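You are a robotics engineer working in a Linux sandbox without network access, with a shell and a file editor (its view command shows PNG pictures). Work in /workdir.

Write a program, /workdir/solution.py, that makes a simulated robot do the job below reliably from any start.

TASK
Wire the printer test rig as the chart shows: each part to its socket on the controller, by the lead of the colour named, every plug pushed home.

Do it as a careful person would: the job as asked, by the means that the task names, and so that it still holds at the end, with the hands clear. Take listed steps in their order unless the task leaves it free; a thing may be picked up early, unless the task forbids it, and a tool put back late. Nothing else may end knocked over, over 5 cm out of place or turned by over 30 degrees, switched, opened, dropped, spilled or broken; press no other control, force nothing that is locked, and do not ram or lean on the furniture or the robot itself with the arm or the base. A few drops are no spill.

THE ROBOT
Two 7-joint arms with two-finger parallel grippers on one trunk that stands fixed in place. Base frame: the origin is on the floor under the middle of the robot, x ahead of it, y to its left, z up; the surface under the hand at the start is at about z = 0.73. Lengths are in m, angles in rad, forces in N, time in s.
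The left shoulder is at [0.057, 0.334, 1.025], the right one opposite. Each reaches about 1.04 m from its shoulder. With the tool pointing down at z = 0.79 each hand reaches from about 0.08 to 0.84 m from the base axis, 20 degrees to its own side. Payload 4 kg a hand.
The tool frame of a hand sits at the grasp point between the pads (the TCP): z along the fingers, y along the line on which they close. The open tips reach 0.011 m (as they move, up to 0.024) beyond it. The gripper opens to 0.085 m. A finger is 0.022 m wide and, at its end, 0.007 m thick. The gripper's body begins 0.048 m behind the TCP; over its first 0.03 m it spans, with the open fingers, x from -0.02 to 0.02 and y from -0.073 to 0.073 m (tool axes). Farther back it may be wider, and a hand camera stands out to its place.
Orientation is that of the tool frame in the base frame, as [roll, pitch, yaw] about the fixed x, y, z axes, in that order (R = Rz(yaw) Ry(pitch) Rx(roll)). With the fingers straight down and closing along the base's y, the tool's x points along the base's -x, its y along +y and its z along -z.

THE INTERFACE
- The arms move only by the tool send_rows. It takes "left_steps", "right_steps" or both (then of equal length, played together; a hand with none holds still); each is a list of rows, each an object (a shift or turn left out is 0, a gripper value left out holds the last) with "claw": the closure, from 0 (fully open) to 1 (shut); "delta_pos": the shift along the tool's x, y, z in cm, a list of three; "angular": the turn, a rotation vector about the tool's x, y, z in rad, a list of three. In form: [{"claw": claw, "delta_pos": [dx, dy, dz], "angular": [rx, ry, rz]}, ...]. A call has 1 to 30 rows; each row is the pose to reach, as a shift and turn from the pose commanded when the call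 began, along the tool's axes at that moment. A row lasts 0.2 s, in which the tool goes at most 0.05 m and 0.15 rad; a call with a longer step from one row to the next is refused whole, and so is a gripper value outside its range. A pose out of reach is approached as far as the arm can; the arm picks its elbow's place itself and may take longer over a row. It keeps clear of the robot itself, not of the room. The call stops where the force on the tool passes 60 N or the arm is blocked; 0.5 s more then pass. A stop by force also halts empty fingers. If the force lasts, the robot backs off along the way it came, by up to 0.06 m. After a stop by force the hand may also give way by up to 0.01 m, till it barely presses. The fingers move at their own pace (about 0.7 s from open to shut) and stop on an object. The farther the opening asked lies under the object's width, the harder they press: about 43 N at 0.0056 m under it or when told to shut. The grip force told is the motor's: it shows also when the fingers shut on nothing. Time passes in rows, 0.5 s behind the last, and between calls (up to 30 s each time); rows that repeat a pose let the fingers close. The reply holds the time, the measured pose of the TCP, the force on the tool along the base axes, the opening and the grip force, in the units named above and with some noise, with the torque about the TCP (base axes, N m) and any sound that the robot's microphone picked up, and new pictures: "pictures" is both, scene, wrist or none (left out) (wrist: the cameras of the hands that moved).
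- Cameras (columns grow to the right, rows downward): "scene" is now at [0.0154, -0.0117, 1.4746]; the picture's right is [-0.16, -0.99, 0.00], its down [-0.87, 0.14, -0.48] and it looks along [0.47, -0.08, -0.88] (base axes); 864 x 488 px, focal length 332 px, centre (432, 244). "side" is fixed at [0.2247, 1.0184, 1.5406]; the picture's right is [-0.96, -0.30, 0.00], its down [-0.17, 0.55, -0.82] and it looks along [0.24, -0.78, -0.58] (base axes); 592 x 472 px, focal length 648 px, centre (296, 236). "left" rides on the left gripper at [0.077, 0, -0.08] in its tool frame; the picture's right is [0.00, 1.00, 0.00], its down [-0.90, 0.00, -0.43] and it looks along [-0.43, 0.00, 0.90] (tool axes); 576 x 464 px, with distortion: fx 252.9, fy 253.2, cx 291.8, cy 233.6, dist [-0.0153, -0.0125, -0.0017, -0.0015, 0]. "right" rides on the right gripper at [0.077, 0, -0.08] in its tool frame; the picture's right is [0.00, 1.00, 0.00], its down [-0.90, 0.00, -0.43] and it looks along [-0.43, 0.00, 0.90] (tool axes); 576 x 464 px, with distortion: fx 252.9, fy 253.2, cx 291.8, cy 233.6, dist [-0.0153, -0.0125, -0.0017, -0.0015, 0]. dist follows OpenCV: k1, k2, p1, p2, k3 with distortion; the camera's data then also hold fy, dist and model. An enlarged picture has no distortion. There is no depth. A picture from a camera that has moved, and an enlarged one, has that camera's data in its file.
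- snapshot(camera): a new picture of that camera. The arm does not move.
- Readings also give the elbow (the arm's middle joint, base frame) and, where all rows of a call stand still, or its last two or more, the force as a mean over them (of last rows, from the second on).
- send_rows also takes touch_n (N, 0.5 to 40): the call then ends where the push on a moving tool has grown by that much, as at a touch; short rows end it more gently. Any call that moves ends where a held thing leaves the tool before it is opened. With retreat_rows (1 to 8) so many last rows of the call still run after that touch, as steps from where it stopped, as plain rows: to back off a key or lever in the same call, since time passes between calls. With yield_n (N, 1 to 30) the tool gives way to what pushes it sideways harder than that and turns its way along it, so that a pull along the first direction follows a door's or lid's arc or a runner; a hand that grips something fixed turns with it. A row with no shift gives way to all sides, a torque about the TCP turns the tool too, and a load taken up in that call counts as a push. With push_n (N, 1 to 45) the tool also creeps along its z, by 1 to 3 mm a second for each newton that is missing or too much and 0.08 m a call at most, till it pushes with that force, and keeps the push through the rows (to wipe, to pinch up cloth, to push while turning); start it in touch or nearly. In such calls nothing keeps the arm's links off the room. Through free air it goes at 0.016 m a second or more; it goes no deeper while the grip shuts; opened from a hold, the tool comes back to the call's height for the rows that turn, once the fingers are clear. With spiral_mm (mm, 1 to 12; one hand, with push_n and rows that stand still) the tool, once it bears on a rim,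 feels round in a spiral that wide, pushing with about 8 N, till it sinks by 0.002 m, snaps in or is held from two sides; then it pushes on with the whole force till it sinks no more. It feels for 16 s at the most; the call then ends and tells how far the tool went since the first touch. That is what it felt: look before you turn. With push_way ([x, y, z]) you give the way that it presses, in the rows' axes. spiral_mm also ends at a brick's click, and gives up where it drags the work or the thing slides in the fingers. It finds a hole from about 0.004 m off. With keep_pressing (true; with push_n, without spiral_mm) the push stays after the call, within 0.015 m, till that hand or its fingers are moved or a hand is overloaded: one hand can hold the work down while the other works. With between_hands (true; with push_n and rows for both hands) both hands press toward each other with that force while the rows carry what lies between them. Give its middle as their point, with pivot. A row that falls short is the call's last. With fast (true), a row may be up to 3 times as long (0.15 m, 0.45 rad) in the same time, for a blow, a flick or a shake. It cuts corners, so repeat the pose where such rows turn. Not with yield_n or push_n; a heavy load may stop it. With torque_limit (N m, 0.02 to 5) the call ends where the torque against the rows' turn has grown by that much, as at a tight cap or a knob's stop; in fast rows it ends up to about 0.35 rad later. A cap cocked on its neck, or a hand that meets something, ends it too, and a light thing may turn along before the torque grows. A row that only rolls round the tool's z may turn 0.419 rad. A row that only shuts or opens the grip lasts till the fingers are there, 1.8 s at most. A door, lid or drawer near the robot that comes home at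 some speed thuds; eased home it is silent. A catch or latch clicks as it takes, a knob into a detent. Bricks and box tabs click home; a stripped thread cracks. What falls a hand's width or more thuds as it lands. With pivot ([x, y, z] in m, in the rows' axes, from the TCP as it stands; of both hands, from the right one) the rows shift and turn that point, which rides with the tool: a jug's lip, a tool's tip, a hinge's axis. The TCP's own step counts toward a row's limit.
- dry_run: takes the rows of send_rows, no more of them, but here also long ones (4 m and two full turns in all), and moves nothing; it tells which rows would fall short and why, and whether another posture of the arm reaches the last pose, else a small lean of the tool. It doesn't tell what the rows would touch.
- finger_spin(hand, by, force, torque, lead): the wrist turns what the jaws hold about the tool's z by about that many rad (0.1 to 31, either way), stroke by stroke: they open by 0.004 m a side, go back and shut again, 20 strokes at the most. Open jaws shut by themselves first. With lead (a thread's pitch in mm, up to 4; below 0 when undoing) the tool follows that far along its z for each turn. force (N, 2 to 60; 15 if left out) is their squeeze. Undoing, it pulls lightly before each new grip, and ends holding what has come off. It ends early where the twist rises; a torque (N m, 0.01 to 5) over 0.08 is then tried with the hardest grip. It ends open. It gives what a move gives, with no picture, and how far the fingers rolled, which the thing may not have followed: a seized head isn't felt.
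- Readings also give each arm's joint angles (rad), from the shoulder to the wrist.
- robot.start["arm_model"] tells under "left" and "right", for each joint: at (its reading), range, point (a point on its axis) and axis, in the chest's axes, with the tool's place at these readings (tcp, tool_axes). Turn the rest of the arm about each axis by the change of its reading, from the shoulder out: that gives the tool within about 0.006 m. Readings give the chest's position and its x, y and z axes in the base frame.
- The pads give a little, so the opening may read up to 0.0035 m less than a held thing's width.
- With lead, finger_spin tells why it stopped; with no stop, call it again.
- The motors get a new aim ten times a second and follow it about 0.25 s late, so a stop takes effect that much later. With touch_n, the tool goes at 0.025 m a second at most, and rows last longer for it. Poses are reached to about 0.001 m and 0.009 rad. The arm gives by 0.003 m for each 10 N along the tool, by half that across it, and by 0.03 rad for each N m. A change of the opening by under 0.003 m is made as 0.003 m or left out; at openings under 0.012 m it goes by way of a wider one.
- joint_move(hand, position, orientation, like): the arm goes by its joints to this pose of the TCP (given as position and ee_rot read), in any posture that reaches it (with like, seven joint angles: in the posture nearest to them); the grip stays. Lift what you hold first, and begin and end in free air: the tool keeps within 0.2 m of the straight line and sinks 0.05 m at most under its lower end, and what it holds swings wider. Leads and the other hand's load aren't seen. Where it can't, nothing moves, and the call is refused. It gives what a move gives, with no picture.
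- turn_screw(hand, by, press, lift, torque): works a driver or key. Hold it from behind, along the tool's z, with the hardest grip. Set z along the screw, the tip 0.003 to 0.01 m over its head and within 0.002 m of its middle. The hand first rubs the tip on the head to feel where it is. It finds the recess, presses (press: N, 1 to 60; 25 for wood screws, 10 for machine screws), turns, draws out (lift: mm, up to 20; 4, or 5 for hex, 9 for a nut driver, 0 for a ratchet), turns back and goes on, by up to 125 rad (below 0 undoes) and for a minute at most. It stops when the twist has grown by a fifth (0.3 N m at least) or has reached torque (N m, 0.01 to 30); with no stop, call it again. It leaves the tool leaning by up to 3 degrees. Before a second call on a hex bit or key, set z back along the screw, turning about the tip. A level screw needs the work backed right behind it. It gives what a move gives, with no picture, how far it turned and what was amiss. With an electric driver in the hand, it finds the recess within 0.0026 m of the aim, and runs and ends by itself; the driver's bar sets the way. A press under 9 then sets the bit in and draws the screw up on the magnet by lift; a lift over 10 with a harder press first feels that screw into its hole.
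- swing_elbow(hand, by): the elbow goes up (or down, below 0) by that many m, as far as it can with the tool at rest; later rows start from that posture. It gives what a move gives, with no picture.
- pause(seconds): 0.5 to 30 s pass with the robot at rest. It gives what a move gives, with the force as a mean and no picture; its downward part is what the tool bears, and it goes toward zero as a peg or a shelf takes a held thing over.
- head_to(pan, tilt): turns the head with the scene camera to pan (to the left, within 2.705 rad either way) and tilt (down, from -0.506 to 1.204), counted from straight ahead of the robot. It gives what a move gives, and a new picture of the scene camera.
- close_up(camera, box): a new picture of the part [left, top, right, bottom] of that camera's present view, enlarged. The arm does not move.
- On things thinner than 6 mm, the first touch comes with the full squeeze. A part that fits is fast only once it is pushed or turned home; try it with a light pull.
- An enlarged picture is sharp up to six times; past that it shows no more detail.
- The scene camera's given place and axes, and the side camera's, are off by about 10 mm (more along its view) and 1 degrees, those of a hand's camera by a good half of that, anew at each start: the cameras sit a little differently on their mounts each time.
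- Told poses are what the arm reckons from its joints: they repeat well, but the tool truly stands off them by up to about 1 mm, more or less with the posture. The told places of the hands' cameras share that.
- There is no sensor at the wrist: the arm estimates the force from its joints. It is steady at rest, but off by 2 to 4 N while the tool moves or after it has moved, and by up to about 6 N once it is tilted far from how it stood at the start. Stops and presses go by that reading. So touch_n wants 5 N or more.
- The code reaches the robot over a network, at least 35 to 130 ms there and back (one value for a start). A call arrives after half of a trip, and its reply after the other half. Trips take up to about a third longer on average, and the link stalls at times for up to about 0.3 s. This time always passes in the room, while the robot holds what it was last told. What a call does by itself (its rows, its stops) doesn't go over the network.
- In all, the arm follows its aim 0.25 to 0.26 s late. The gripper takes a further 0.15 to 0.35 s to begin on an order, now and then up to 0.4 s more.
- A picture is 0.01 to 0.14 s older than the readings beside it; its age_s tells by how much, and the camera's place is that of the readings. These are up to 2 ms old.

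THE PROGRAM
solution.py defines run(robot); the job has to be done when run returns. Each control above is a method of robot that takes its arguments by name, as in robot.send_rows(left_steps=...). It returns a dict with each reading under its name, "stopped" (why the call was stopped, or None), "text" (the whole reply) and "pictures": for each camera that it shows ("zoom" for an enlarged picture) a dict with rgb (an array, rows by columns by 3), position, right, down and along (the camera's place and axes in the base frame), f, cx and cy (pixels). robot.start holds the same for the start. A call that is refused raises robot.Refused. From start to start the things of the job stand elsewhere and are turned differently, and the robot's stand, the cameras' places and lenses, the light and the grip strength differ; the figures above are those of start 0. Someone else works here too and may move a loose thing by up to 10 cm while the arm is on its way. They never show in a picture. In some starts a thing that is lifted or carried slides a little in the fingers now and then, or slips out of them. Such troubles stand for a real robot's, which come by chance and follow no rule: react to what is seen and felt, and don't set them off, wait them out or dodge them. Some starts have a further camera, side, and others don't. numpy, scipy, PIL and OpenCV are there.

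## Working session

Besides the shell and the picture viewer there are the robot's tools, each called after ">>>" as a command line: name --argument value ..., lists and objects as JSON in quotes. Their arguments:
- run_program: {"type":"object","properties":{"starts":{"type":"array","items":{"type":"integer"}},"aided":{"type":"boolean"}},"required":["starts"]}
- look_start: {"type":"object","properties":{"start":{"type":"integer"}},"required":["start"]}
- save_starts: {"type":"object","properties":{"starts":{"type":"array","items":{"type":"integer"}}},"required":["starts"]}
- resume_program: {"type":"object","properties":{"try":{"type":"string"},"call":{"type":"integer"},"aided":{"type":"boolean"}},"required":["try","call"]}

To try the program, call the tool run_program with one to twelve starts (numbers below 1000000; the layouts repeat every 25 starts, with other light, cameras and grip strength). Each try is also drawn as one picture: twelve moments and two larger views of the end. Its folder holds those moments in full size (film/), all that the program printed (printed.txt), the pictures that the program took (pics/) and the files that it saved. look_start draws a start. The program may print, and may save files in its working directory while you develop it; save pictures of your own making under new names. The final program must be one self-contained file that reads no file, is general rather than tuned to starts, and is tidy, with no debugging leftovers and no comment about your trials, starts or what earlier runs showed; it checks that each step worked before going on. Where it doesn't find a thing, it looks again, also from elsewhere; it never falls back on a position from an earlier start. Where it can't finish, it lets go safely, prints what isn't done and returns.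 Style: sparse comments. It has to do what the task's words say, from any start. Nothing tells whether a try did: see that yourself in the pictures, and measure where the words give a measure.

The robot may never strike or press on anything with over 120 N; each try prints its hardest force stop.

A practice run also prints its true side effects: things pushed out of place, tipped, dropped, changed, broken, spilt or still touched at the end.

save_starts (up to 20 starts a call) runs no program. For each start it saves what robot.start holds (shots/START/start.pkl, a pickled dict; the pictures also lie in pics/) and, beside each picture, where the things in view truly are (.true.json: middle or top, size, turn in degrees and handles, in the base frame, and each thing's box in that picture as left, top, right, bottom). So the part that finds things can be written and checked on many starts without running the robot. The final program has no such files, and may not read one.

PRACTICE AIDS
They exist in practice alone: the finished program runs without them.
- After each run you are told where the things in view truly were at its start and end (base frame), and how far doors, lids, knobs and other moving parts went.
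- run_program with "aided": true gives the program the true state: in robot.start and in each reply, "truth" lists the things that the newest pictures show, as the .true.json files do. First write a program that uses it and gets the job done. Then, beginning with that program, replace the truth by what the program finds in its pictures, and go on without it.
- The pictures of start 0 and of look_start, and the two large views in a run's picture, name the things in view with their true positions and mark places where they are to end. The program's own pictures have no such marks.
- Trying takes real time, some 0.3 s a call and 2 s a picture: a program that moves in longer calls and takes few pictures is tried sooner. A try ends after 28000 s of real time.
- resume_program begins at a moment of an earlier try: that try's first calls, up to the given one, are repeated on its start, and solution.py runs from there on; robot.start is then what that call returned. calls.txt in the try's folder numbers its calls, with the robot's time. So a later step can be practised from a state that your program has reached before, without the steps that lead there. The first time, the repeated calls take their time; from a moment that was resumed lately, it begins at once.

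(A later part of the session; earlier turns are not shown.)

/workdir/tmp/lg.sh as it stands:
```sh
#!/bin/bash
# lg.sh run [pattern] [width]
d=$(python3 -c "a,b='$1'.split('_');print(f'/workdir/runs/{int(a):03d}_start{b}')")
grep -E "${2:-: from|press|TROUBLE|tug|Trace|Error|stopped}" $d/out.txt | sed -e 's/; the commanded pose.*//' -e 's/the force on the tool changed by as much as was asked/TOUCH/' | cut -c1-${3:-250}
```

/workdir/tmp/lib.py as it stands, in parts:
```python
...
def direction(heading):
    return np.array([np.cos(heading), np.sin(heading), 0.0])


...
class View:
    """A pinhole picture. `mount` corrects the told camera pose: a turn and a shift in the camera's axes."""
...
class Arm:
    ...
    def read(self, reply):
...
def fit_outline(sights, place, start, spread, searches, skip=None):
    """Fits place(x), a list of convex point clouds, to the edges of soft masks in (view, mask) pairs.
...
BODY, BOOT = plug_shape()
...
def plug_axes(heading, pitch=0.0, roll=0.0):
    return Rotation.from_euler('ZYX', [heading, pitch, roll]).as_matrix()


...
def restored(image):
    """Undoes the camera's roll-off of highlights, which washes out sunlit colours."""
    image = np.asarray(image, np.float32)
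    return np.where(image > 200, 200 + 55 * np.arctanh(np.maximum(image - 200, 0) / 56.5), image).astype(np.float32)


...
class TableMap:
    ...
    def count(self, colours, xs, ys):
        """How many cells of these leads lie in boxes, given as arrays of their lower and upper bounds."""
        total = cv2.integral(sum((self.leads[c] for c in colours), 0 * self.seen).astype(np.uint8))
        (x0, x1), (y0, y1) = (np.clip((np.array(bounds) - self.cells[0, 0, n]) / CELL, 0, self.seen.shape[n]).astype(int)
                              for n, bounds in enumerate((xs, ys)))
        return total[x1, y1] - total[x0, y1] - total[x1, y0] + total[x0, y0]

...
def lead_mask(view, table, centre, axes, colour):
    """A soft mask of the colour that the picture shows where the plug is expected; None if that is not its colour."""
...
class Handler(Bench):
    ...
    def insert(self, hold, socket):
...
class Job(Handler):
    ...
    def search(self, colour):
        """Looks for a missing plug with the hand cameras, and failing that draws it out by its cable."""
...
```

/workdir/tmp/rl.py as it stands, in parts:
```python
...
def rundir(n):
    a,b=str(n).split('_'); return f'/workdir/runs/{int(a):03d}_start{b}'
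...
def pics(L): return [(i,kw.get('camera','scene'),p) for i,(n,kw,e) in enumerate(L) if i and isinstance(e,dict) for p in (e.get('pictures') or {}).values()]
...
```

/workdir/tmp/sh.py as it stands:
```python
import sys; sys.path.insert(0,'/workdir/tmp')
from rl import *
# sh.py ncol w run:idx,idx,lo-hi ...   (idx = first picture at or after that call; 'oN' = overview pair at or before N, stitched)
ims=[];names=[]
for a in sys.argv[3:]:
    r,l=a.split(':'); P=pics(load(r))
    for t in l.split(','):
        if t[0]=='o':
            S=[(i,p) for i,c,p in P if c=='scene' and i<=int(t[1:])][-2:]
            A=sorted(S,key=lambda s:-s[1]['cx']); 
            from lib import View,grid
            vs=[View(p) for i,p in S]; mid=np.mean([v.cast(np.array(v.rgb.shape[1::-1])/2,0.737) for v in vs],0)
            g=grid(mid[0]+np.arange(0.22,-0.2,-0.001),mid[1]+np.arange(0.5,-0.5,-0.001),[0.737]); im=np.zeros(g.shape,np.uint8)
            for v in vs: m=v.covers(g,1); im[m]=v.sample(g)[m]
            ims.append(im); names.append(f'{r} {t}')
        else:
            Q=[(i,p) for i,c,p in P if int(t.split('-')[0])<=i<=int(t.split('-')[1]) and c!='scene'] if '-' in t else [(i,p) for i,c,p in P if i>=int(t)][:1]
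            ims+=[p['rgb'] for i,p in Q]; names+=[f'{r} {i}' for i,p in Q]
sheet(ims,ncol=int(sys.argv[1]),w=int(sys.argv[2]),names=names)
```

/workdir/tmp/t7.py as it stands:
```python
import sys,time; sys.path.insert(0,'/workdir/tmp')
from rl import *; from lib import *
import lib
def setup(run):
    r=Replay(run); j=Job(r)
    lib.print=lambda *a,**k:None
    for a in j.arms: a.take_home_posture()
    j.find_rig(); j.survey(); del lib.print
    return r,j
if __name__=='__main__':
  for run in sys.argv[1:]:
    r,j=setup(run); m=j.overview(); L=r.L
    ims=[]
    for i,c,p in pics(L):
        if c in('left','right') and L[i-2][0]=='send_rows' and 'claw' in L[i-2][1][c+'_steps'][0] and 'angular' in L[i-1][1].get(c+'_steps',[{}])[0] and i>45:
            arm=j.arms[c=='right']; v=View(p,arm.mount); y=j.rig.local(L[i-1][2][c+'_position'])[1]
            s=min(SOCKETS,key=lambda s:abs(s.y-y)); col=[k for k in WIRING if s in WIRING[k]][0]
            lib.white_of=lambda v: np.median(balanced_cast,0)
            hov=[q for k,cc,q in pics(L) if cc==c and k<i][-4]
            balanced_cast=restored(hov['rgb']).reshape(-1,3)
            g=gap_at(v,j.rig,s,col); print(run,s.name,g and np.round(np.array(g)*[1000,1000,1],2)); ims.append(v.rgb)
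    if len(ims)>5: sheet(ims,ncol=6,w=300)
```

View /workdir/tmp/a.png

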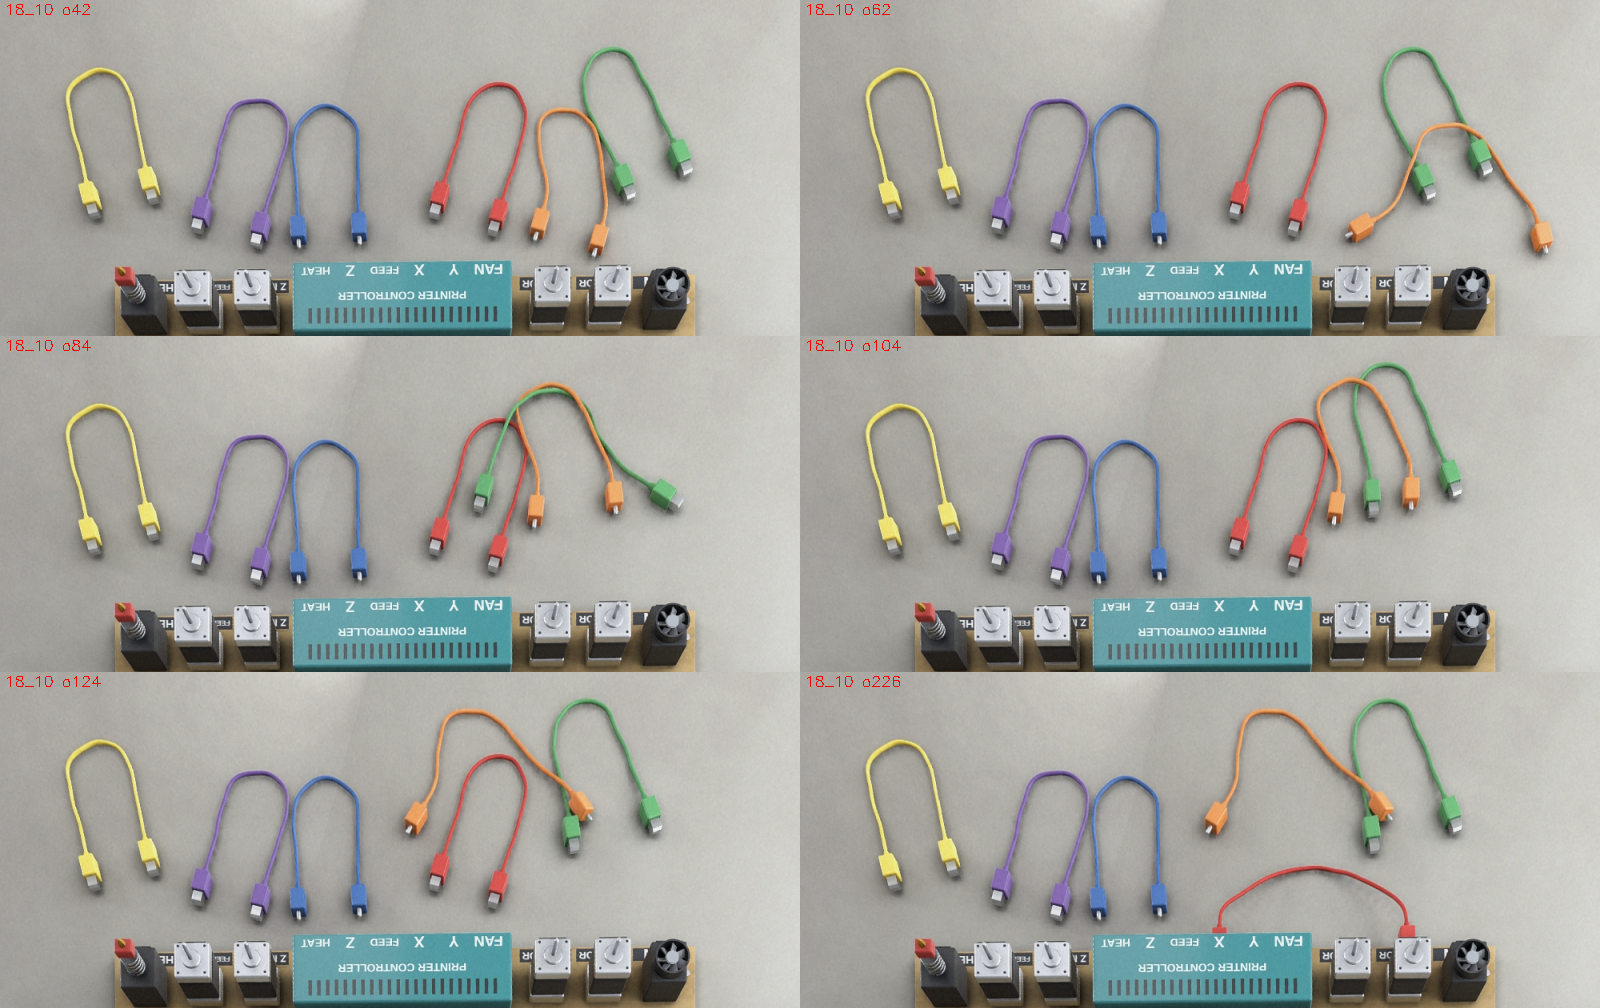

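```bash
cd /workdir && python3 tmp/sh.py 2 800 18_1:o42,o408,o428,o503,o621,o641,o662,o707; tmp/lg.sh 18_1 'TROUBLE|carried|pick|grip open' 170 | tail -32
```

```text
  grip open 0.0179 F [-0.79  0.71 -0.22] offset [-4.6  1.  22.1] score 0.84 dh -0.003
  carried None [-1.38 -1.51 -0.22] 0.0179
  pick orange [-0.185  0.175  0.007] h -0.07 p 0.00 r 0.00 score 0.93 room [0.06 0.06] [0.054 0.06 ] right lean -0.45 twist 0.00
  grip open 0.0179 F [-1.03 -0.55  2.38] offset [-1.8  0.8 21.3] score 0.85 dh 0.016
  carried None [-2.79 -0.57  1.75] 0.0179
  pick orange [-0.15   0.001  0.007] h -0.22 p 0.00 r 0.00 score 0.90 room [0.06 0.06] [0.06 0.06] left lean -0.3 twist 0.00
  grip open 0.0179 F [ 0.26 -0.91  0.99] offset [-5.   0.3 21.7] score 0.84 dh -0.016
  carried None [-0.3 -1.6  0.6] 0.0179
  pick orange [-0.185  0.177  0.007] h 0.97 p 0.00 r 0.00 score 0.94 room [0.06 0.06] [0.06 0.06] right lean -0.45 twist 0.00
  grip open 0.0179 F [-2.34 -1.04  0.93] offset [-2.1 -0.4 21.5] score 0.64 dh 0.023
  carried None [-1.36  0.65  0.55] 0.0179
  pick orange [-0.149 -0.028  0.007] h -0.04 p 0.00 r 0.00 score 0.90 room [0.046 0.06 ] [0.047 0.048] left lean -0.3 twist 0.00
  grip open 0.0179 F [-1.21 -0.76  1.14] offset [-4.7 -0.1 22.2] score 0.76 dh -0.011
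  carried None [-0.1 -1.3 -0.7] 0.0179
  pick orange [-0.113  0.029  0.007] h 0.79 p 0.00 r 0.00 score 0.90 room [0.06 0.06] [0.06 0.06] left lean -0.2 twist -0.38
  grip open 0.0179 F [-0.04 -0.94  0.44] offset [-7.2  0.2 21.2] score 0.60 dh 0.003
  carried None [ 0.2 -2.4  1. ] 0.0179
  pick orange [-0.077 -0.222  0.01 ] h -0.73 p 0.28 r 0.01 score 0.86 room [0.06 0.06] [ 0.001 -0.002] left lean 0.1 twist 0.00
  grip open 0.0179 F [ 0.88 -2.17  0.82] offset [-9.3 -0.5 20.1] score 0.78 dh -0.002
  carried stopped in row 3 (left hand): TOUCH
TROUBLE the orange lead was held up on the way call 658
  pick orange [-0.081 -0.219  0.014] h -0.64 p 0.60 r 1.64 score 0.72 room [0.06 0.06] [0.011 0.06 ] left lean 0.1 twist 0.00
  grip open 0.0179 F [ 1.58 -1.6   3.04] offset [-9.4 -0.1 18. ] score 0.65 dh -0.011
  carried stopped in row 4 (left hand): TOUCH
TROUBLE the orange lead was held up on the way call 679
  pick orange [-0.075 -0.218  0.007] h -0.49 p 0.00 r 0.00 score 0.86 room [0.06 0.06] [0.01 0.06] left lean 0.1 twist 0.00
  grip open 0.0184 F [ 0.51 -1.47  1.63] offset [-6.5  0.1 26.1] score 0.70 dh -0.010
  carried stopped in row 3 (left hand): the held thing left the tool
TROUBLE the orange plug slipped out of the fingers call 695
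TROUBLE the orange plug is not where it was seen call 709
TROUBLE the orange plug is not where it was seen call 722
TROUBLE the orange plug is not where it was seen call 735
```

View /workdir/tmp/a.png

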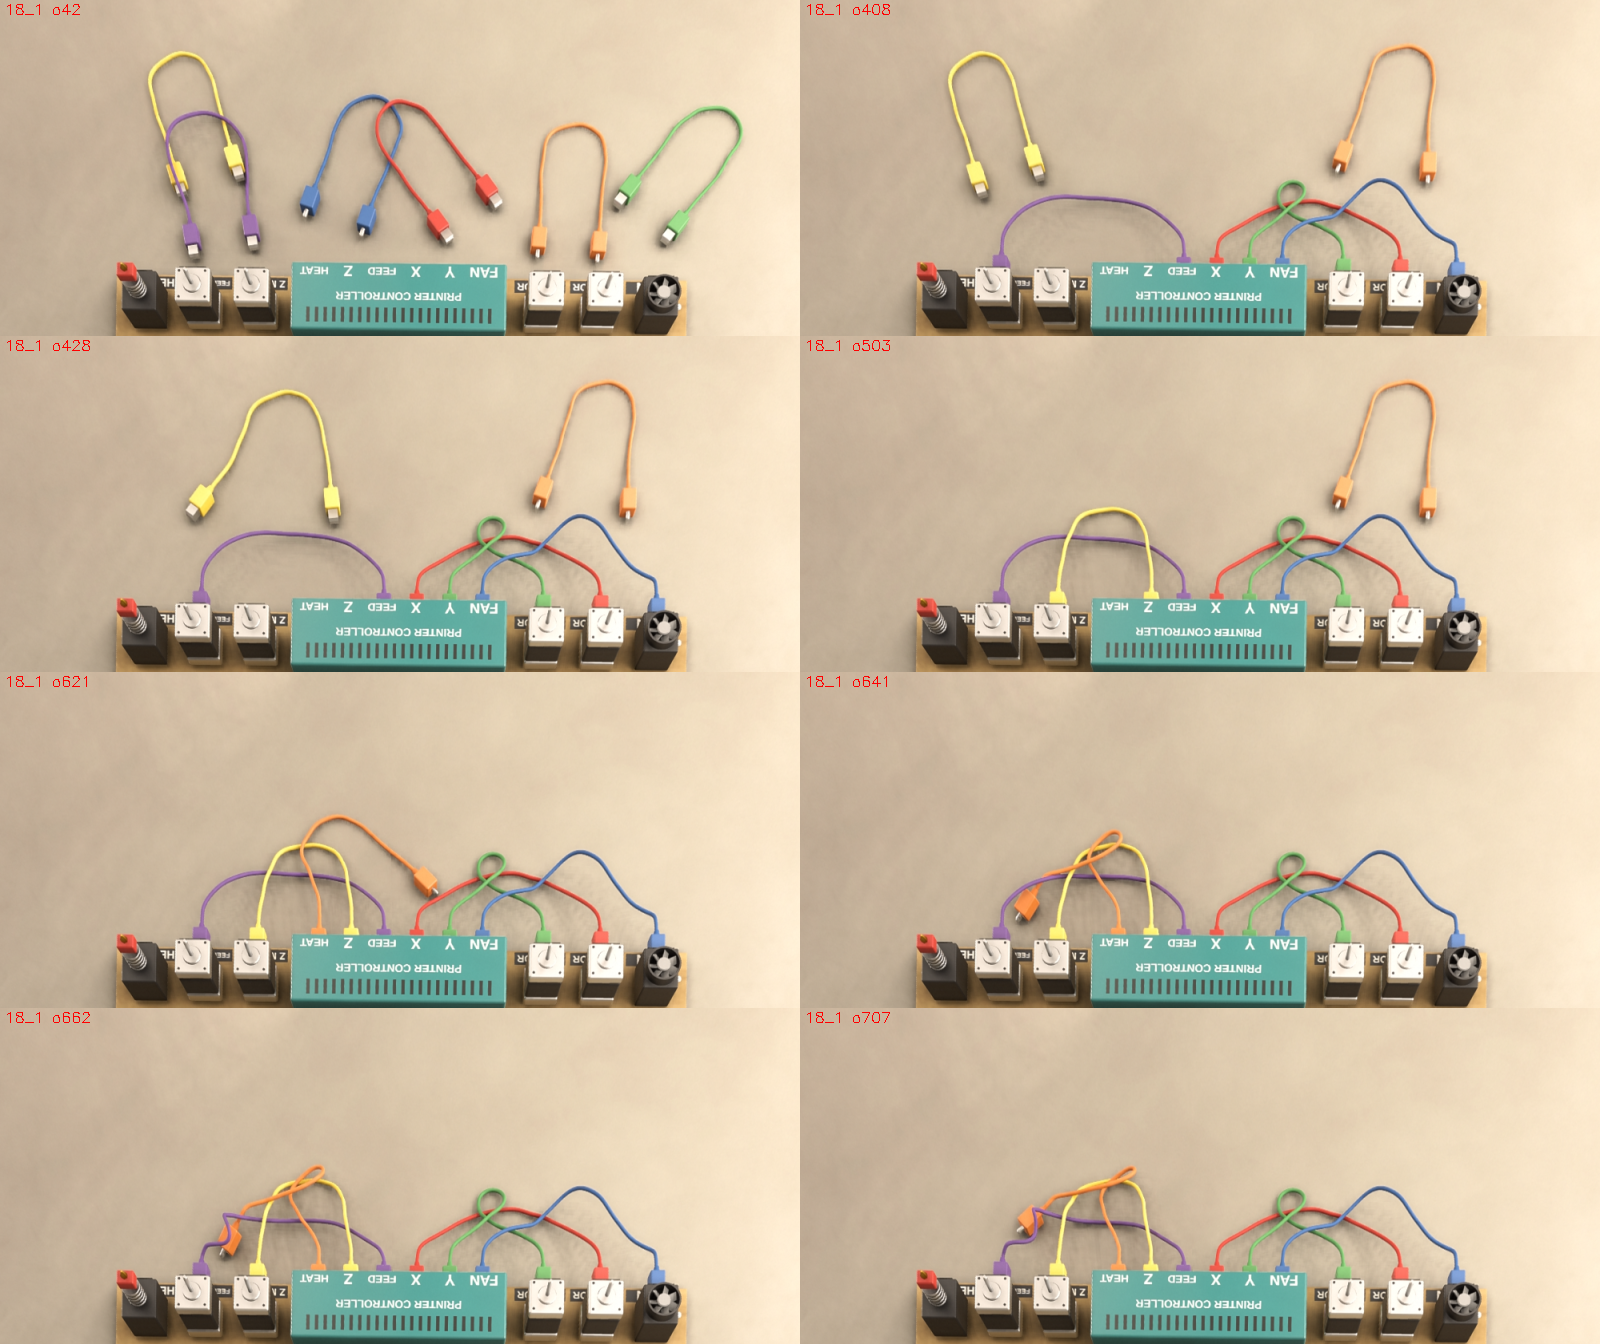

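```bash
cd /workdir && cat tmp/t11.py tmp/ed.py; ls shots; ls runs; echo ---2; tmp/lg.sh 18_2 ': from|TROUBLE|tug|Trace|press False' 110;  echo ---6; tmp/lg.sh 18_6 ': from|TROUBLE|tug|Trace|press False' 110; tmp/lg.sh 18_10 'line up|press|grip open' 150 | sed -n 6,14p
```

```text
import sys,time,copy; sys.path.insert(0,'/workdir/tmp')
from rl import *; from lib import *
import lib
from t3 import draw
class R:
    class Refused(Exception): pass
    n=0
    def dry_run(s,**k): return {'text':''}
def bez(a,b):
    ra,rb=(p.position-0.021*direction(p.heading) for p in (a,b)); t=np.linspace(0,1,60)[:,None]
    for h in np.arange(0.02,0.3,0.002):
        c=(1-t)**3*ra+3*(1-t)**2*t*(ra-h*direction(a.heading))+3*(1-t)*t*t*(rb-h*direction(b.heading))+t**3*rb
        if np.linalg.norm(np.diff(c,axis=0),axis=1).sum()>0.31: break
    return c
class Sim(Job):
    def overview(s): return s.world
    def pick(s,grip,plug,partner): s.orig=plug; return Hold(grip,plug,None,grasp_offset(grip.lean),partner)
    def tug(s,*a): s.log.append('TUG'); raise Trouble('tug')
    def put(s,hold,new,seated):
        m=s.world; c=new.colour
        m.plugs[c]=[p for p in m.plugs[c][:2] if p is not s.orig]+([] if seated else [new])
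        im=np.zeros(m.seen.shape,np.uint8); cv2.polylines(im,[m.index(bez(new,hold.partner))[:,::-1].astype(np.int32)],False,1,5)
        for p in m.plugs[c]: im|=m.cover(p)
        for o in HUES: m.leads[o]=m.leads[o]&(im==0)
        m.leads[c]=(im>0)&m.seen
        for o in HUES: m.masks[o]=m.leads[o].astype(np.float32)
        s.log.append(f"{c[0]}{hold.grip.arm.side[0].upper()}{hold.grip.lean:g}{'r' if hold.grip.reversed else ''}>"+(seated.name.replace('controller ','c').replace(' motor','m') if seated else f'({-new.position[0]*1000:.0f},{new.position[1]*1000:.0f})'))
        s.ims.append(draw(m,[])[1])
    def lay(s,hold,spot): s.put(hold,Plug(hold.plug.colour,spot),None)
    def insert(s,hold,socket): s.seated.add(socket); s.put(hold,Plug(hold.plug.colour,seat(socket)),socket)
lib.print=lambda *a,**k:None
for s in map(int,sys.argv[1:]):
    L=load(f'7_{s}'); P=pics(L); v=View(P[1][2]); rig=spot_rig(v); rig,_=fit_controller(v,rig,0.01)
    r=R(); r.start=L[0][2]; j=Sim(r); j.rig=Rig(*rig.origin[:2],rig.heading); j.log=[]
    for a in j.arms: a.position=a.home.position; a.pose=a.home
    j.world=TableMap([View(P[2][2]),View(P[3][2])],rig,(-.38,0),(-.58,.58)); j.ims=[draw(j.world,[])[1]]
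    t=time.time()
    for k in range(36):
        if len(j.seated)==12: break
        try: j.step()
        except Trouble as e:
            j.log.append(str(e)); j.failed+=[j.taken] if j.taken else []
            if len(j.failed)>3: break
    print(s,round(rig.heading,1),k,f'{time.time()-t:.0f}s',' '.join(j.log),flush=True)
sheet(j.ims,ncol=4,w=460)
def sub(path, pairs):
    s=open(path).read()
    for a,b in pairs:
        assert s.count(a)==1,(path,a,s.count(a))
        s=s.replace(a,b)
    open(path,'w').write(s)
def between(path,a,b,new):
    s=open(path).read(); i=s.index(a); k=s.index(b,i) if b else len(s)
    open(path,'w').write(s[:i]+new+s[k:])
0
1
10
100
101
102
103
104
105
106
107
108
109
11
110
111
125
126
127
128
129
130
131
132
133
134
135
136
2
25
26
27
28
29
3
30
31
32
33
34
35
36
4
5
50
51
52
53
54
55
56
57
58
59
6
60
61
7
75
76
77
78
79
8
80
81
82
83
84
85
86
9
002_start0
003_start0
004_start0
005_start0
006_start9
007_start0
007_start1
007_start10
007_start11
007_start2
007_start3
007_start4
007_start5
007_start6
007_start7
007_start8
007_start9
008_start26
008_start4
012_start0
013_start0
014_start5
014_start9
015_start1
015_start8
015_start9
016_start1
016_start10
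016_start8
016_start9
017_start1
017_start8
017_start9
018_start1
018_start10
018_start2
018_start6
---2
orange: from [-0.099  0.26 ] to [-0.21   0.255] cost 2.74 call 42 order rgbpyo
orange: from [-0.142  0.2  ] to [-0.19   0.195] cost 1.31 call 62 order rgbpyo
red: from [-0.126  0.022] to controller X cost 2.33 call 82 order rgbpyo
red: from [-0.099  0.116] to X motor cost 1.11 call 120 order rgbpyo
green: from [-0.136  0.31 ] to Y motor cost 2.39 call 158 order gbpyo
green: from [-0.125  0.382] to controller Y cost 1.26 call 196 order gbpyo
blue: from [-0.135 -0.022] to controller FAN cost 2.98 call 234 order bpyo
blue: from [-0.108 -0.083] to [-0.09  -0.045] cost 4.02 call 271 order bpyo
blue: from [-0.089 -0.046] to fan cost 2.01 call 291 order bpyo
purple: from [-0.102 -0.18 ] to controller FEED cost 2.16 call 333 order pyo
purple: from [-0.102 -0.227] to feed motor cost 1.06 call 372 order pyo
yellow: from [-0.151 -0.296] to Z motor cost 2.34 call 408 order yo
yellow: from [-0.136 -0.362] to controller Z cost 1.26 call 447 order yo
orange: from [-0.194  0.193] to [-0.15  0.03] cost 9.22 call 481 order o
orange: from [-0.154  0.028] to [-0.15  -0.015] cost 7.36 call 501 order o
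orange: from [-0.204  0.203] to [-0.07   0.045] cost 6.23 call 521 order o
orange: from [-0.141 -0.032] to controller HEAT cost 2.72 call 541 order o
orange: from [-0.075  0.057] to heater cost 1.43 call 577 order o
  tug [-0.112  0.032  0.007] -2.37 [-0.057 -0.028  0.   ] 0.0023 [-0.0002 -0.0004 -0.0006]
orange: from [-0.136  0.035] to heater cost 1.98 call 590 order o
---6
orange: from [-0.152  0.167] to [-0.19  0.15] cost 2.21 call 42 order rbpyog
orange: from [-0.135  0.238] to [-0.19  0.21] cost 1.11 call 62 order rbpyog
red: from [-0.112  0.077] to X motor cost 2.32 call 82 order rbpyog
red: from [-0.117  0.031] to controller X cost 1.16 call 116 order rbpyog
blue: from [-0.119 -0.053] to controller FAN cost 2.79 call 152 order bpyog
purple: from [-0.108 -0.221] to [-0.07  -0.225] cost 2.81 call 188 order bpyog
blue: from [-0.094 -0.099] to fan cost 1.59 call 208 order bpyog
purple: from [-0.075 -0.191] to feed motor cost 2.79 call 244 order pyog
purple: from [-0.08  -0.431] to controller FEED cost 1.33 call 278 order pyog
yellow: from [-0.149 -0.292] to Z motor cost 2.41 call 317 order yog
yellow: from [-0.173 -0.354] to controller Z cost 1.30 call 352 order yog
orange: from [-0.172  0.15 ] to [-0.25 -0.03] cost 4.49 call 387 order og
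orange: from [-0.228  0.148] to [-0.19  0.03] cost 3.43 call 407 order og
orange: from [-0.239 -0.038] to controller HEAT cost 2.38 call 427 order og
orange: from [-0.158  0.034] to heater cost 1.70 call 461 order og
green: from [-0.213  0.278] to Y motor cost 2.87 call 500 order g
green: from [-0.154  0.348] to controller Y cost 1.32 call 536 order g
  press False 7.9/8 8.0/11 8.0/15 8.2/17 8.8/20 8.8/24 8.8/27 8.7/31 8.8/33 8.7/37 8.9/39 8.8/42 9.2/43/-0.05 
  line up X motor seen True hole [-0. -0.  0.] slid [-0.3 -0.5  0.  -0.2 -3.9] share 0.88
  press True 1.6/0 2.9/1 3.7/5 4.9/7 7.1/7 7.2/8 7.8/10 8.1/13 8.8/16 8.9/19 8.9/20 13.8/18 [-18.   0.  -3.] [15.8 -0.1 -0.3] [ 0.   0.  -1.7] -0.037
  grip open 0.018 F [ 1.05 -0.39  1.71] offset [-5.5  0.2 22. ] score 0.79 dh 0.004
  line up controller X seen False hole [0. 0. 0.] slid [-1.4 -0.1 -0.  -0.  -7.4] share 0.66
  press False 0.2/3 0.2/6 0.3/7 0.3/11 0.4/14 [-14.   2.  -6.] [ 2.4 -1.1 -0.3] [ 0.   0.2 -0.3] -0.019
  press False 0.2/3 0.0/6 0.1/8 0.1/12 0.1/15 [-15.   3.  -5.] [ 2.1 -0.7  0.9] [ 0.   0.1 -0.8] -0.029
  press True 1.6/1 2.9/4 2.9/7 3.2/8 4.4/9 4.4/12 6.1/12 6.5/14 8.8/14 11.6/13 11.8/15 11.9/18 12.0/19 13.9/21 15.6/21 19.1/19 [-19.  -1.   2.] [21.1 
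```

```bash
cd /workdir && tmp/lg.sh 18_6 'press|gap|line up|snap' 900 | grep -A8 -B2 'press False' | head -30; tmp/lg.sh 18_10 'press' 900 | tail -1; grep -h 'line up' runs/018*/out.txt | cut -c1-120 | awk '{print}' | grep -c False; grep -h 'line up' runs/018*/out.txt | wc -l
```

```text
  gap controller Y 0.5 -0.1 0.91
  gap heater 2.0 0.1 0.85
  press False 7.9/8 8.0/11 8.0/15 8.2/17 8.8/20 8.8/24 8.8/27 8.7/31 8.8/33 8.7/37 8.9/39 8.8/42 9.2/43/-0.05 10.4/45/-0.10 11.5/40/-0.15 12.0/41/-0.20 12.5/41/-0.25 12.5/42/-0.30 12.8/43/-0.25 13.0/44/-0.20 12.9/42/-0.15 12.7/41/-0.10 12.9/42/-0.05 12.7/41/-0.10 12.8/41/-0.15 [-41.  -0.  14.] [ 4.9 -0.   3.1] [ 0. -0.  3.] -0.186
  gap heater 0.9 -0.1 0.85
  gap feed motor 0.1 0.8 0.90
  gap Z motor -0.2 0.5 0.86
  gap controller HEAT -0.4 -0.7 0.82
  gap controller Z -0.5 -0.1 0.86
  gap controller FEED -0.6 0.2 0.91
  gap controller X -0.7 0.7 0.92
  gap controller Y -0.4 0.0 0.89
  press True 1.6/1 2.9/4 2.9/7 3.2/8 4.4/9 4.4/12 6.1/12 6.5/14 8.8/14 11.6/13 11.8/15 11.9/18 12.0/19 13.9/21 15.6/21 19.1/19 [-19.  -1.   2.] [21.1 -0.4  6.9] [ 0.   0.  -0.2] -0.038
19
37
```

```bash
cd /workdir && python3 tmp/sh.py 4 400 18_10:162-222
```

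```text
(no output)
```

View /workdir/tmp/a.png

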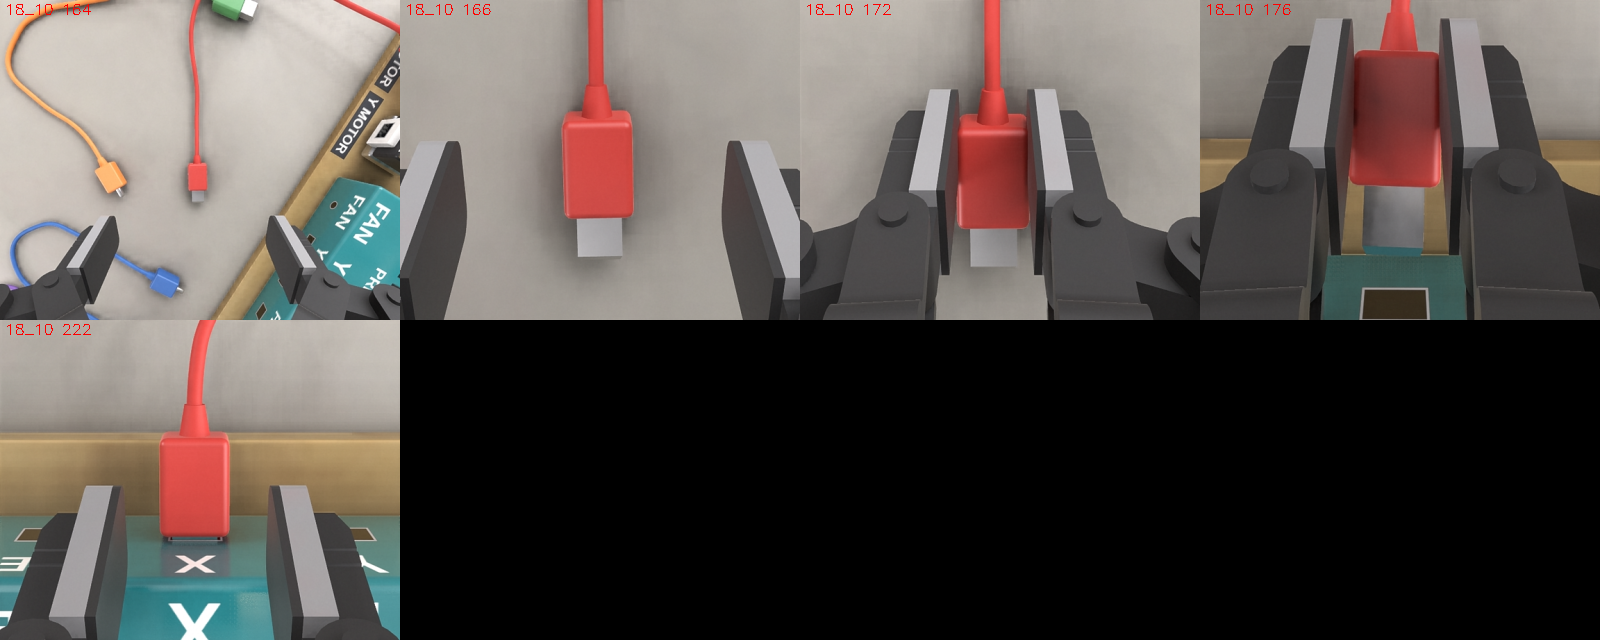

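```bash
cd /workdir && cat tmp/t10.py; cat > tmp/t16.py <<'E'
import sys; sys.path.insert(0,'/workdir/tmp')
from t7 import *
import re
def holds(run):
    r,j=setup(run); L=r.L; P={i:(c,p) for i,c,p in pics(L)}
    txt=open(rundir(run)+'/out.txt').read()
    for blk in re.split(r'\n(?=\w+: from)',txt)[1:]:
        m=re.search(r'line up (.*?) seen',blk)
        if not m: continue
        col=blk.split(':')[0]; call=int(re.search(r'call (\d+)',blk).group(1))
        off=np.array(re.search(r'offset \[(.*?)\]',blk).group(1).split(),float)/1000
        idx=[i for i in P if i>call and P[i][0]!='scene'][:4]
        side=P[idx[0]][0]; arm=j.arms[side=='right']
        out=[]
        for i in idx[2:]:
            k=max(k for k in range(i) if L[k][0]=='send_rows'); e=L[k][2]
            out.append((View(P[i][1],arm.mount),np.array(e[side+'_position']),Rotation.from_euler('xyz',e[side+'_ee_rot']).as_matrix()))
        table=np.median(restored(P[idx[0]][1]['rgb']).reshape(-1,3),0)
        yield j,col,m.group(1),call,off,out,table,blk
if __name__=='__main__':
  for run in sys.argv[1:]:
    for j,col,name,call,off,out,table,blk in holds(run):
        res=[]
        for view,pos,axes in out:
            y=axes[:,1]; h=np.arctan2(-y[0],y[1]); lean=np.arcsin(axes[:,2]@direction(h))
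            if not res: lean0=lean
            A=plug_axes(h,lean0-lean); middle=pos-A@off
            mask=lead_mask(view,table,middle,A,col)
            if mask is None: res.append((np.zeros(5),0)); continue
            place=lambda x:[p@(A@plug_axes(x[4],x[3])).T+middle+A@x[:3] for p in (BODY,BOOT)]
            res.append(fit_outline([(view,mask)],place,np.zeros(5),[0.01,0.002,0.01,0.5,0.03],[0.006,0.005,0.004,0.003,0.003,0.002,0.002,0.002,0.0015]))
        (a,sa),(b,sb)=res
        f=lambda x:' '.join(f'{v*1000:5.1f}' for v in x[:3])+f' {x[3]:5.2f}'
        print(run,col[0],name[-6:].ljust(6),f'{lean0:4.1f}','|',f(a),f'{sa:.2f}','|',f(b-a),f'{sb:.2f}','tipz',round(1000*((b-a)[2]-0.026*(b-a)[3]),1),'miss',blk.count('press False'))
E
python3 tmp/t16.py 18_10 18_1 18_2 18_6 17_8 17_9
```

```text
import sys,re; sys.path.insert(0,'/workdir/tmp')
from t7 import *
def picks(run):
    r,j=setup(run); L=r.L; P=pics(L); call=None
    for line in open(rundir(run)+'/out.txt'):
        m=re.search(r': from .* call (\d+)',line)
        if m: call=int(m[1])
        m=re.match(r'  pick (\w+) \[\s*(\S+)\s+([^\s\]]+)[^\]]*\] h (\S+) (.*) score (\S+)',line)
        if m:
            (i0,c,p0),(i1,_,p1)=[q for q in P if q[0]>call and q[1]!='scene'][:2]
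            arm=j.arms[c=='right']
            plug=Plug(m[1],np.array([float(m[2]),float(m[3]),0.007]),float(m[4]),0.0,0.0,float(m[6]))
            v0,v1=View(p0,arm.mount),View(p1,arm.mount); x,y,_=plug.position
            near=TableMap([v0],j.rig,(x-0.11,min(x+0.11,0)),(y-0.11,y+0.11),())
            yield j,i1,plug,v0,v1,near.table[tuple(near.index(plug.position).astype(int))],near
def free(views,rig,table,plug,z=0.007,roll=0.0):
    sights=[(v,lead_mask(v,table,rig.world(plug.position),plug_axes(rig.heading+plug.heading),plug.colour)) for v in views]
    sights=[s for s in sights if s[1] is not None]
    place=lambda x:[rig.world(p@Rotation.from_euler('ZYX',x[3:]).as_matrix().T+x[:3]) for p in (BODY,BOOT)]
    x,share=fit_outline(sights,place,[*plug.position[:2],z,plug.heading,0,roll],[0.02,0.01,0.02,0.4,0.5,0.6],[0.008,0.008,0.006,0.006,0.004,0.004,0.003,0.003,0.002,0.002,0.002])
    return x,share,place(x)
if __name__=='__main__':
  ims=[];names=[]
  for run in sys.argv[1:]:
    for j,i,plug,v0,v1,table,near in picks(run):
        a=max((free([v1],j.rig,table,plug,roll=r) for r in (0,1.57)),key=lambda f:f[1]); b=max((free([v0,v1],j.rig,table,plug,roll=r) for r in (0,1.57)),key=lambda f:f[1])
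        f=lambda q:f'z {q[0][2]*1000:5.1f} p {q[0][4]:5.2f} r {q[0][5]:5.2f} s {q[1]:.2f}'
        print(run,i,plug.colour[:3],plug.score,'|',f(a),'|',f(b))
        if plug.score<0.87:
            im=v1.rgb.copy()
            for part in b[2]: cv2.polylines(im,[cv2.convexHull(v1.project(part).astype(np.int32))],True,(255,255,255),1)
            ims.append(im); names.append(f'{run} {i}')
  sheet(ims,ncol=5,w=360,names=names)
18_10 r  motor -0.1 |   0.0  -0.0  -0.0 -0.05 0.89 |   0.3  -0.5  -0.6  0.00 0.86 tipz -0.7 miss 0
18_10 r ller X -0.3 |  -1.3   0.0   2.9  0.12 0.84 |  -0.2  -0.1  -2.5 -0.46 0.62 tipz 9.4 miss 2
18_1 r  motor -0.2 |  -1.7   0.1   2.6  0.03 0.80 |   1.5  -0.5  -2.4 -0.04 0.81 tipz -1.3 miss 0
18_1 r ller X -0.2 |  -1.5   0.0   2.8  0.09 0.84 |   0.9  -0.6  -2.6 -0.08 0.79 tipz -0.5 miss 0
18_1 g  motor -0.1 |   0.2  -0.0  -0.4 -0.05 0.91 |   0.2   0.3  -0.8 -0.02 0.88 tipz -0.3 miss 0
18_1 g ller Y -0.0 |  -0.9   0.0   1.1  0.01 0.71 |   1.7  -0.9  -2.7 -0.08 0.83 tipz -0.7 miss 0
18_1 b er FAN -0.1 |  -0.5   0.0   0.8 -0.02 0.90 |   0.6   0.0  -1.2 -0.01 0.83 tipz -1.0 miss 0
18_1 b fan    -0.3 |   0.1  -0.0  -0.1 -0.05 0.89 |   0.2   0.5  -0.8 -0.02 0.86 tipz -0.2 miss 0
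18_1 p r FEED  0.0 |  -0.5   0.1   0.7  0.00 0.78 |   0.2   0.3  -0.2 -0.00 0.80 tipz -0.1 miss 0
18_1 p  motor -0.0 |  -0.4  -0.0   0.5  0.01 0.81 |  -0.2  -0.3  -0.3 -0.02 0.82 tipz 0.2 miss 0
18_1 y  motor -0.2 |  -2.2   0.2   4.0  0.11 0.74 |   1.0  -0.2  -2.3 -0.06 0.73 tipz -0.7 miss 0
18_1 y ller Z -0.3 |  -3.4  -0.0   8.4  0.27 0.57 |   3.6   0.0  -6.0 -0.31 0.66 tipz 2.1 miss 0
18_1 o r HEAT -0.3 |  -1.0   0.0   2.0 -0.04 0.79 |   0.3  -0.7  -0.7 -0.01 0.71 tipz -0.5 miss 0
18_2 r ller X -0.1 |  -0.4  -0.0   0.5 -0.01 0.86 |   0.6   0.1  -0.8 -0.02 0.84 tipz -0.3 miss 0
18_2 r  motor -0.0 |  -0.5   0.0   0.7  0.01 0.76 |   0.6   0.1  -1.8 -0.09 0.84 tipz 0.5 miss 0
18_2 g  motor  0.0 |   1.1  -0.0  -1.8 -0.10 0.88 |   0.4  -0.0  -0.2  0.02 0.89 tipz -0.8 miss 0
18_2 g ller Y -0.0 |  -0.7  -0.0   1.1  0.03 0.71 |   1.0   0.1  -2.3 -0.10 0.87 tipz 0.3 miss 0
18_2 b er FAN -0.1 |  -1.4  -0.0   2.2  0.04 0.77 |   1.0  -0.5  -2.0 -0.05 0.83 tipz -0.7 miss 0
18_2 b fan    -0.3 |  -0.8   0.0   1.5 -0.09 0.83 |   0.7   0.1  -1.5  0.04 0.83 tipz -2.6 miss 0
18_2 p r FEED  0.0 |  -0.6  -0.1   0.7 -0.03 0.83 |   0.9   0.3  -1.0  0.02 0.84 tipz -1.6 miss 0
18_2 p  motor -0.0 |  -0.5  -0.1   0.8  0.03 0.77 |   0.8   1.1  -1.9 -0.06 0.90 tipz -0.4 miss 0
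18_2 y  motor -0.0 |  -0.6  -0.1   0.6 -0.03 0.73 |  -0.1   0.0   0.1  0.00 0.77 tipz 0.1 miss 0
18_2 y ller Z  0.0 |  -1.2   0.0   1.7  0.04 0.75 |  -0.4   0.9   0.1  0.01 0.73 tipz -0.1 miss 0
18_2 o r HEAT -0.1 |  -1.3   0.1   2.1  0.02 0.76 |   0.5   0.7  -0.8 -0.04 0.78 tipz 0.2 miss 0
18_2 o heater  0.1 |  -1.9   0.3   2.1  0.03 0.67 |   1.3  -0.5  -1.4 -0.02 0.78 tipz -0.7 miss 0
18_6 r  motor -0.0 |   0.1  -0.0  -0.4 -0.06 0.81 |   0.6  -0.4  -0.3 -0.01 0.78 tipz -0.1 miss 0
18_6 r ller X  0.1 |  -0.5  -0.1   0.6  0.00 0.82 |   0.7   0.1  -0.5 -0.02 0.74 tipz 0.0 miss 0
18_6 b er FAN  0.1 |  -0.3   0.0   0.3 -0.02 0.76 |  -0.2  -0.8  -0.2 -0.01 0.73 tipz 0.1 miss 0
18_6 b fan     0.2 |  -1.5   0.0   1.4  0.02 0.82 |   0.9   1.0  -0.4 -0.02 0.72 tipz 0.2 miss 0
18_6 p  motor  0.0 |  -1.0  -0.0   1.4  0.04 0.75 |   0.6   0.0  -1.0 -0.04 0.83 tipz -0.1 miss 0
18_6 p r FEED  0.1 |  -0.7  -0.0   0.7  0.00 0.80 |   1.3   0.1  -0.8 -0.03 0.75 tipz -0.1 miss 0
18_6 y  motor -0.0 |  -0.9   0.0   1.2  0.02 0.75 |   0.2  -0.2  -0.2  0.01 0.69 tipz -0.3 miss 0
18_6 y ller Z  0.0 |  -1.2  -0.1   1.7  0.03 0.68 |   1.1   0.0  -1.0 -0.01 0.70 tipz -0.8 miss 0
18_6 o r HEAT  0.0 |  -0.6   0.0   0.5 -0.06 0.81 |   1.1  -0.3  -1.1 -0.04 0.78 tipz -0.0 miss 0
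18_6 o heater  0.1 |  -1.5   0.3   1.7 -0.00 0.63 |   1.0  -0.5  -1.9 -0.11 0.73 tipz 1.1 miss 0
18_6 g  motor -0.0 |   0.3  -0.0  -0.8 -0.10 0.87 |   0.8   0.4  -1.5  0.03 0.87 tipz -2.1 miss 0
18_6 g ller Y  0.1 |  -0.2  -0.1   0.2  0.01 0.65 |  -0.4  -1.2  -0.8 -0.09 0.77 tipz 1.5 miss 1
17_8 r  motor  0.0 |  -0.8  -0.0   0.9  0.01 0.79 |   1.0   0.3  -1.0 -0.01 0.81 tipz -0.8 miss 0
17_8 r ller X  0.1 |  -1.1   0.0   1.1  0.00 0.75 |   2.2  -0.3  -0.7 -0.03 0.76 tipz -0.1 miss 0
17_8 b er FAN  0.2 |  -0.8   0.1   0.7  0.01 0.73 |   0.5  -0.1  -0.4 -0.03 0.73 tipz 0.3 miss 0
17_8 b fan     0.3 |  -1.7   0.2   1.2  0.02 0.73 |   1.5   0.7   0.1 -0.01 0.71 tipz 0.3 miss 0
17_8 p r FEED  0.0 |  -1.0   0.0   1.2  0.03 0.77 |   0.7   0.3  -0.8 -0.01 0.82 tipz -0.5 miss 0
17_8 p  motor  0.0 |  -1.1   0.0   1.4  0.04 0.79 |   2.3   0.2  -1.5 -0.02 0.85 tipz -1.0 miss 0
17_8 y  motor  0.0 |  -1.6  -0.0   2.0  0.03 0.72 |   1.0  -0.2  -0.5 -0.00 0.70 tipz -0.5 miss 0
17_8 y ller Z  0.0 |  -1.4  -0.0   1.6  0.03 0.69 |   1.6   0.1   0.1 -0.01 0.68 tipz 0.2 miss 0
17_8 o r HEAT  0.0 |  -1.5  -0.0   1.8  0.03 0.82 |   0.6  -0.0  -0.3 -0.01 0.70 tipz -0.1 miss 0
17_8 o heater  0.1 |  -2.6   0.1   2.6  0.04 0.66 |   2.2   0.4  -1.9 -0.08 0.74 tipz 0.0 miss 0
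17_8 g  motor  0.0 |  -0.1  -0.0   0.2  0.01 0.85 |   0.5   0.1  -1.1 -0.04 0.85 tipz -0.1 miss 0
17_8 g ller Y  0.2 |  -1.6   0.2   1.3  0.02 0.68 |   0.0  -0.4  -1.1 -0.01 0.82 tipz -0.7 miss 0
17_9 r  motor -0.2 |  -0.1  -0.0  -0.2 -0.14 0.84 |   1.3  -0.3  -1.1  0.06 0.87 tipz -2.5 miss 0
17_9 r ller X -0.2 |  -0.4  -0.1   0.6  0.01 0.73 |   1.4  -0.9  -1.7 -0.11 0.86 tipz 1.1 miss 0
17_9 b er FAN -0.1 |  -0.0  -0.1  -0.1 -0.05 0.87 |   0.5  -0.0   0.0 -0.02 0.88 tipz 0.6 miss 0
17_9 b fan    -0.2 |  -0.8  -0.1   1.2  0.00 0.84 |   1.1   0.0  -1.5 -0.12 0.83 tipz 1.7 miss 0
17_9 p r FEED -0.1 |  -0.1  -0.1   0.1 -0.04 0.86 |   1.0   0.4  -0.6 -0.02 0.87 tipz -0.1 miss 0
17_9 p  motor  0.0 |   0.3   0.0  -0.4 -0.02 0.81 |   0.1  -1.0  -1.5 -0.14 0.89 tipz 2.1 miss 0
17_9 y  motor  0.0 |  -0.2  -0.1  -0.0 -0.05 0.79 |   0.6  -0.0  -1.1 -0.04 0.84 tipz 0.1 miss 0
17_9 y ller Z -0.0 |  -0.7  -0.1   0.8 -0.02 0.77 |   0.4  -0.9  -1.3 -0.08 0.82 tipz 0.8 miss 0
17_9 o r HEAT -0.2 |  -0.3  -0.0  -0.1 -0.15 0.86 |   0.3   0.3  -0.2 -0.01 0.83 tipz 0.2 miss 0
17_9 o heater  0.1 |   7.6   1.4  -5.4 -0.30 0.39 |   2.7  -1.6  -2.2 -0.05 0.32 tipz -0.8 miss 0
17_9 g  motor -0.2 |   0.5   0.1  -0.9 -0.07 0.88 |   0.8  -0.1  -0.9  0.01 0.88 tipz -1.1 miss 0
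17_9 g ller Y -0.2 |  -1.5   0.0   2.7  0.09 0.67 |   2.5  -0.5  -3.3 -0.26 0.87 tipz 3.5 miss 0
```

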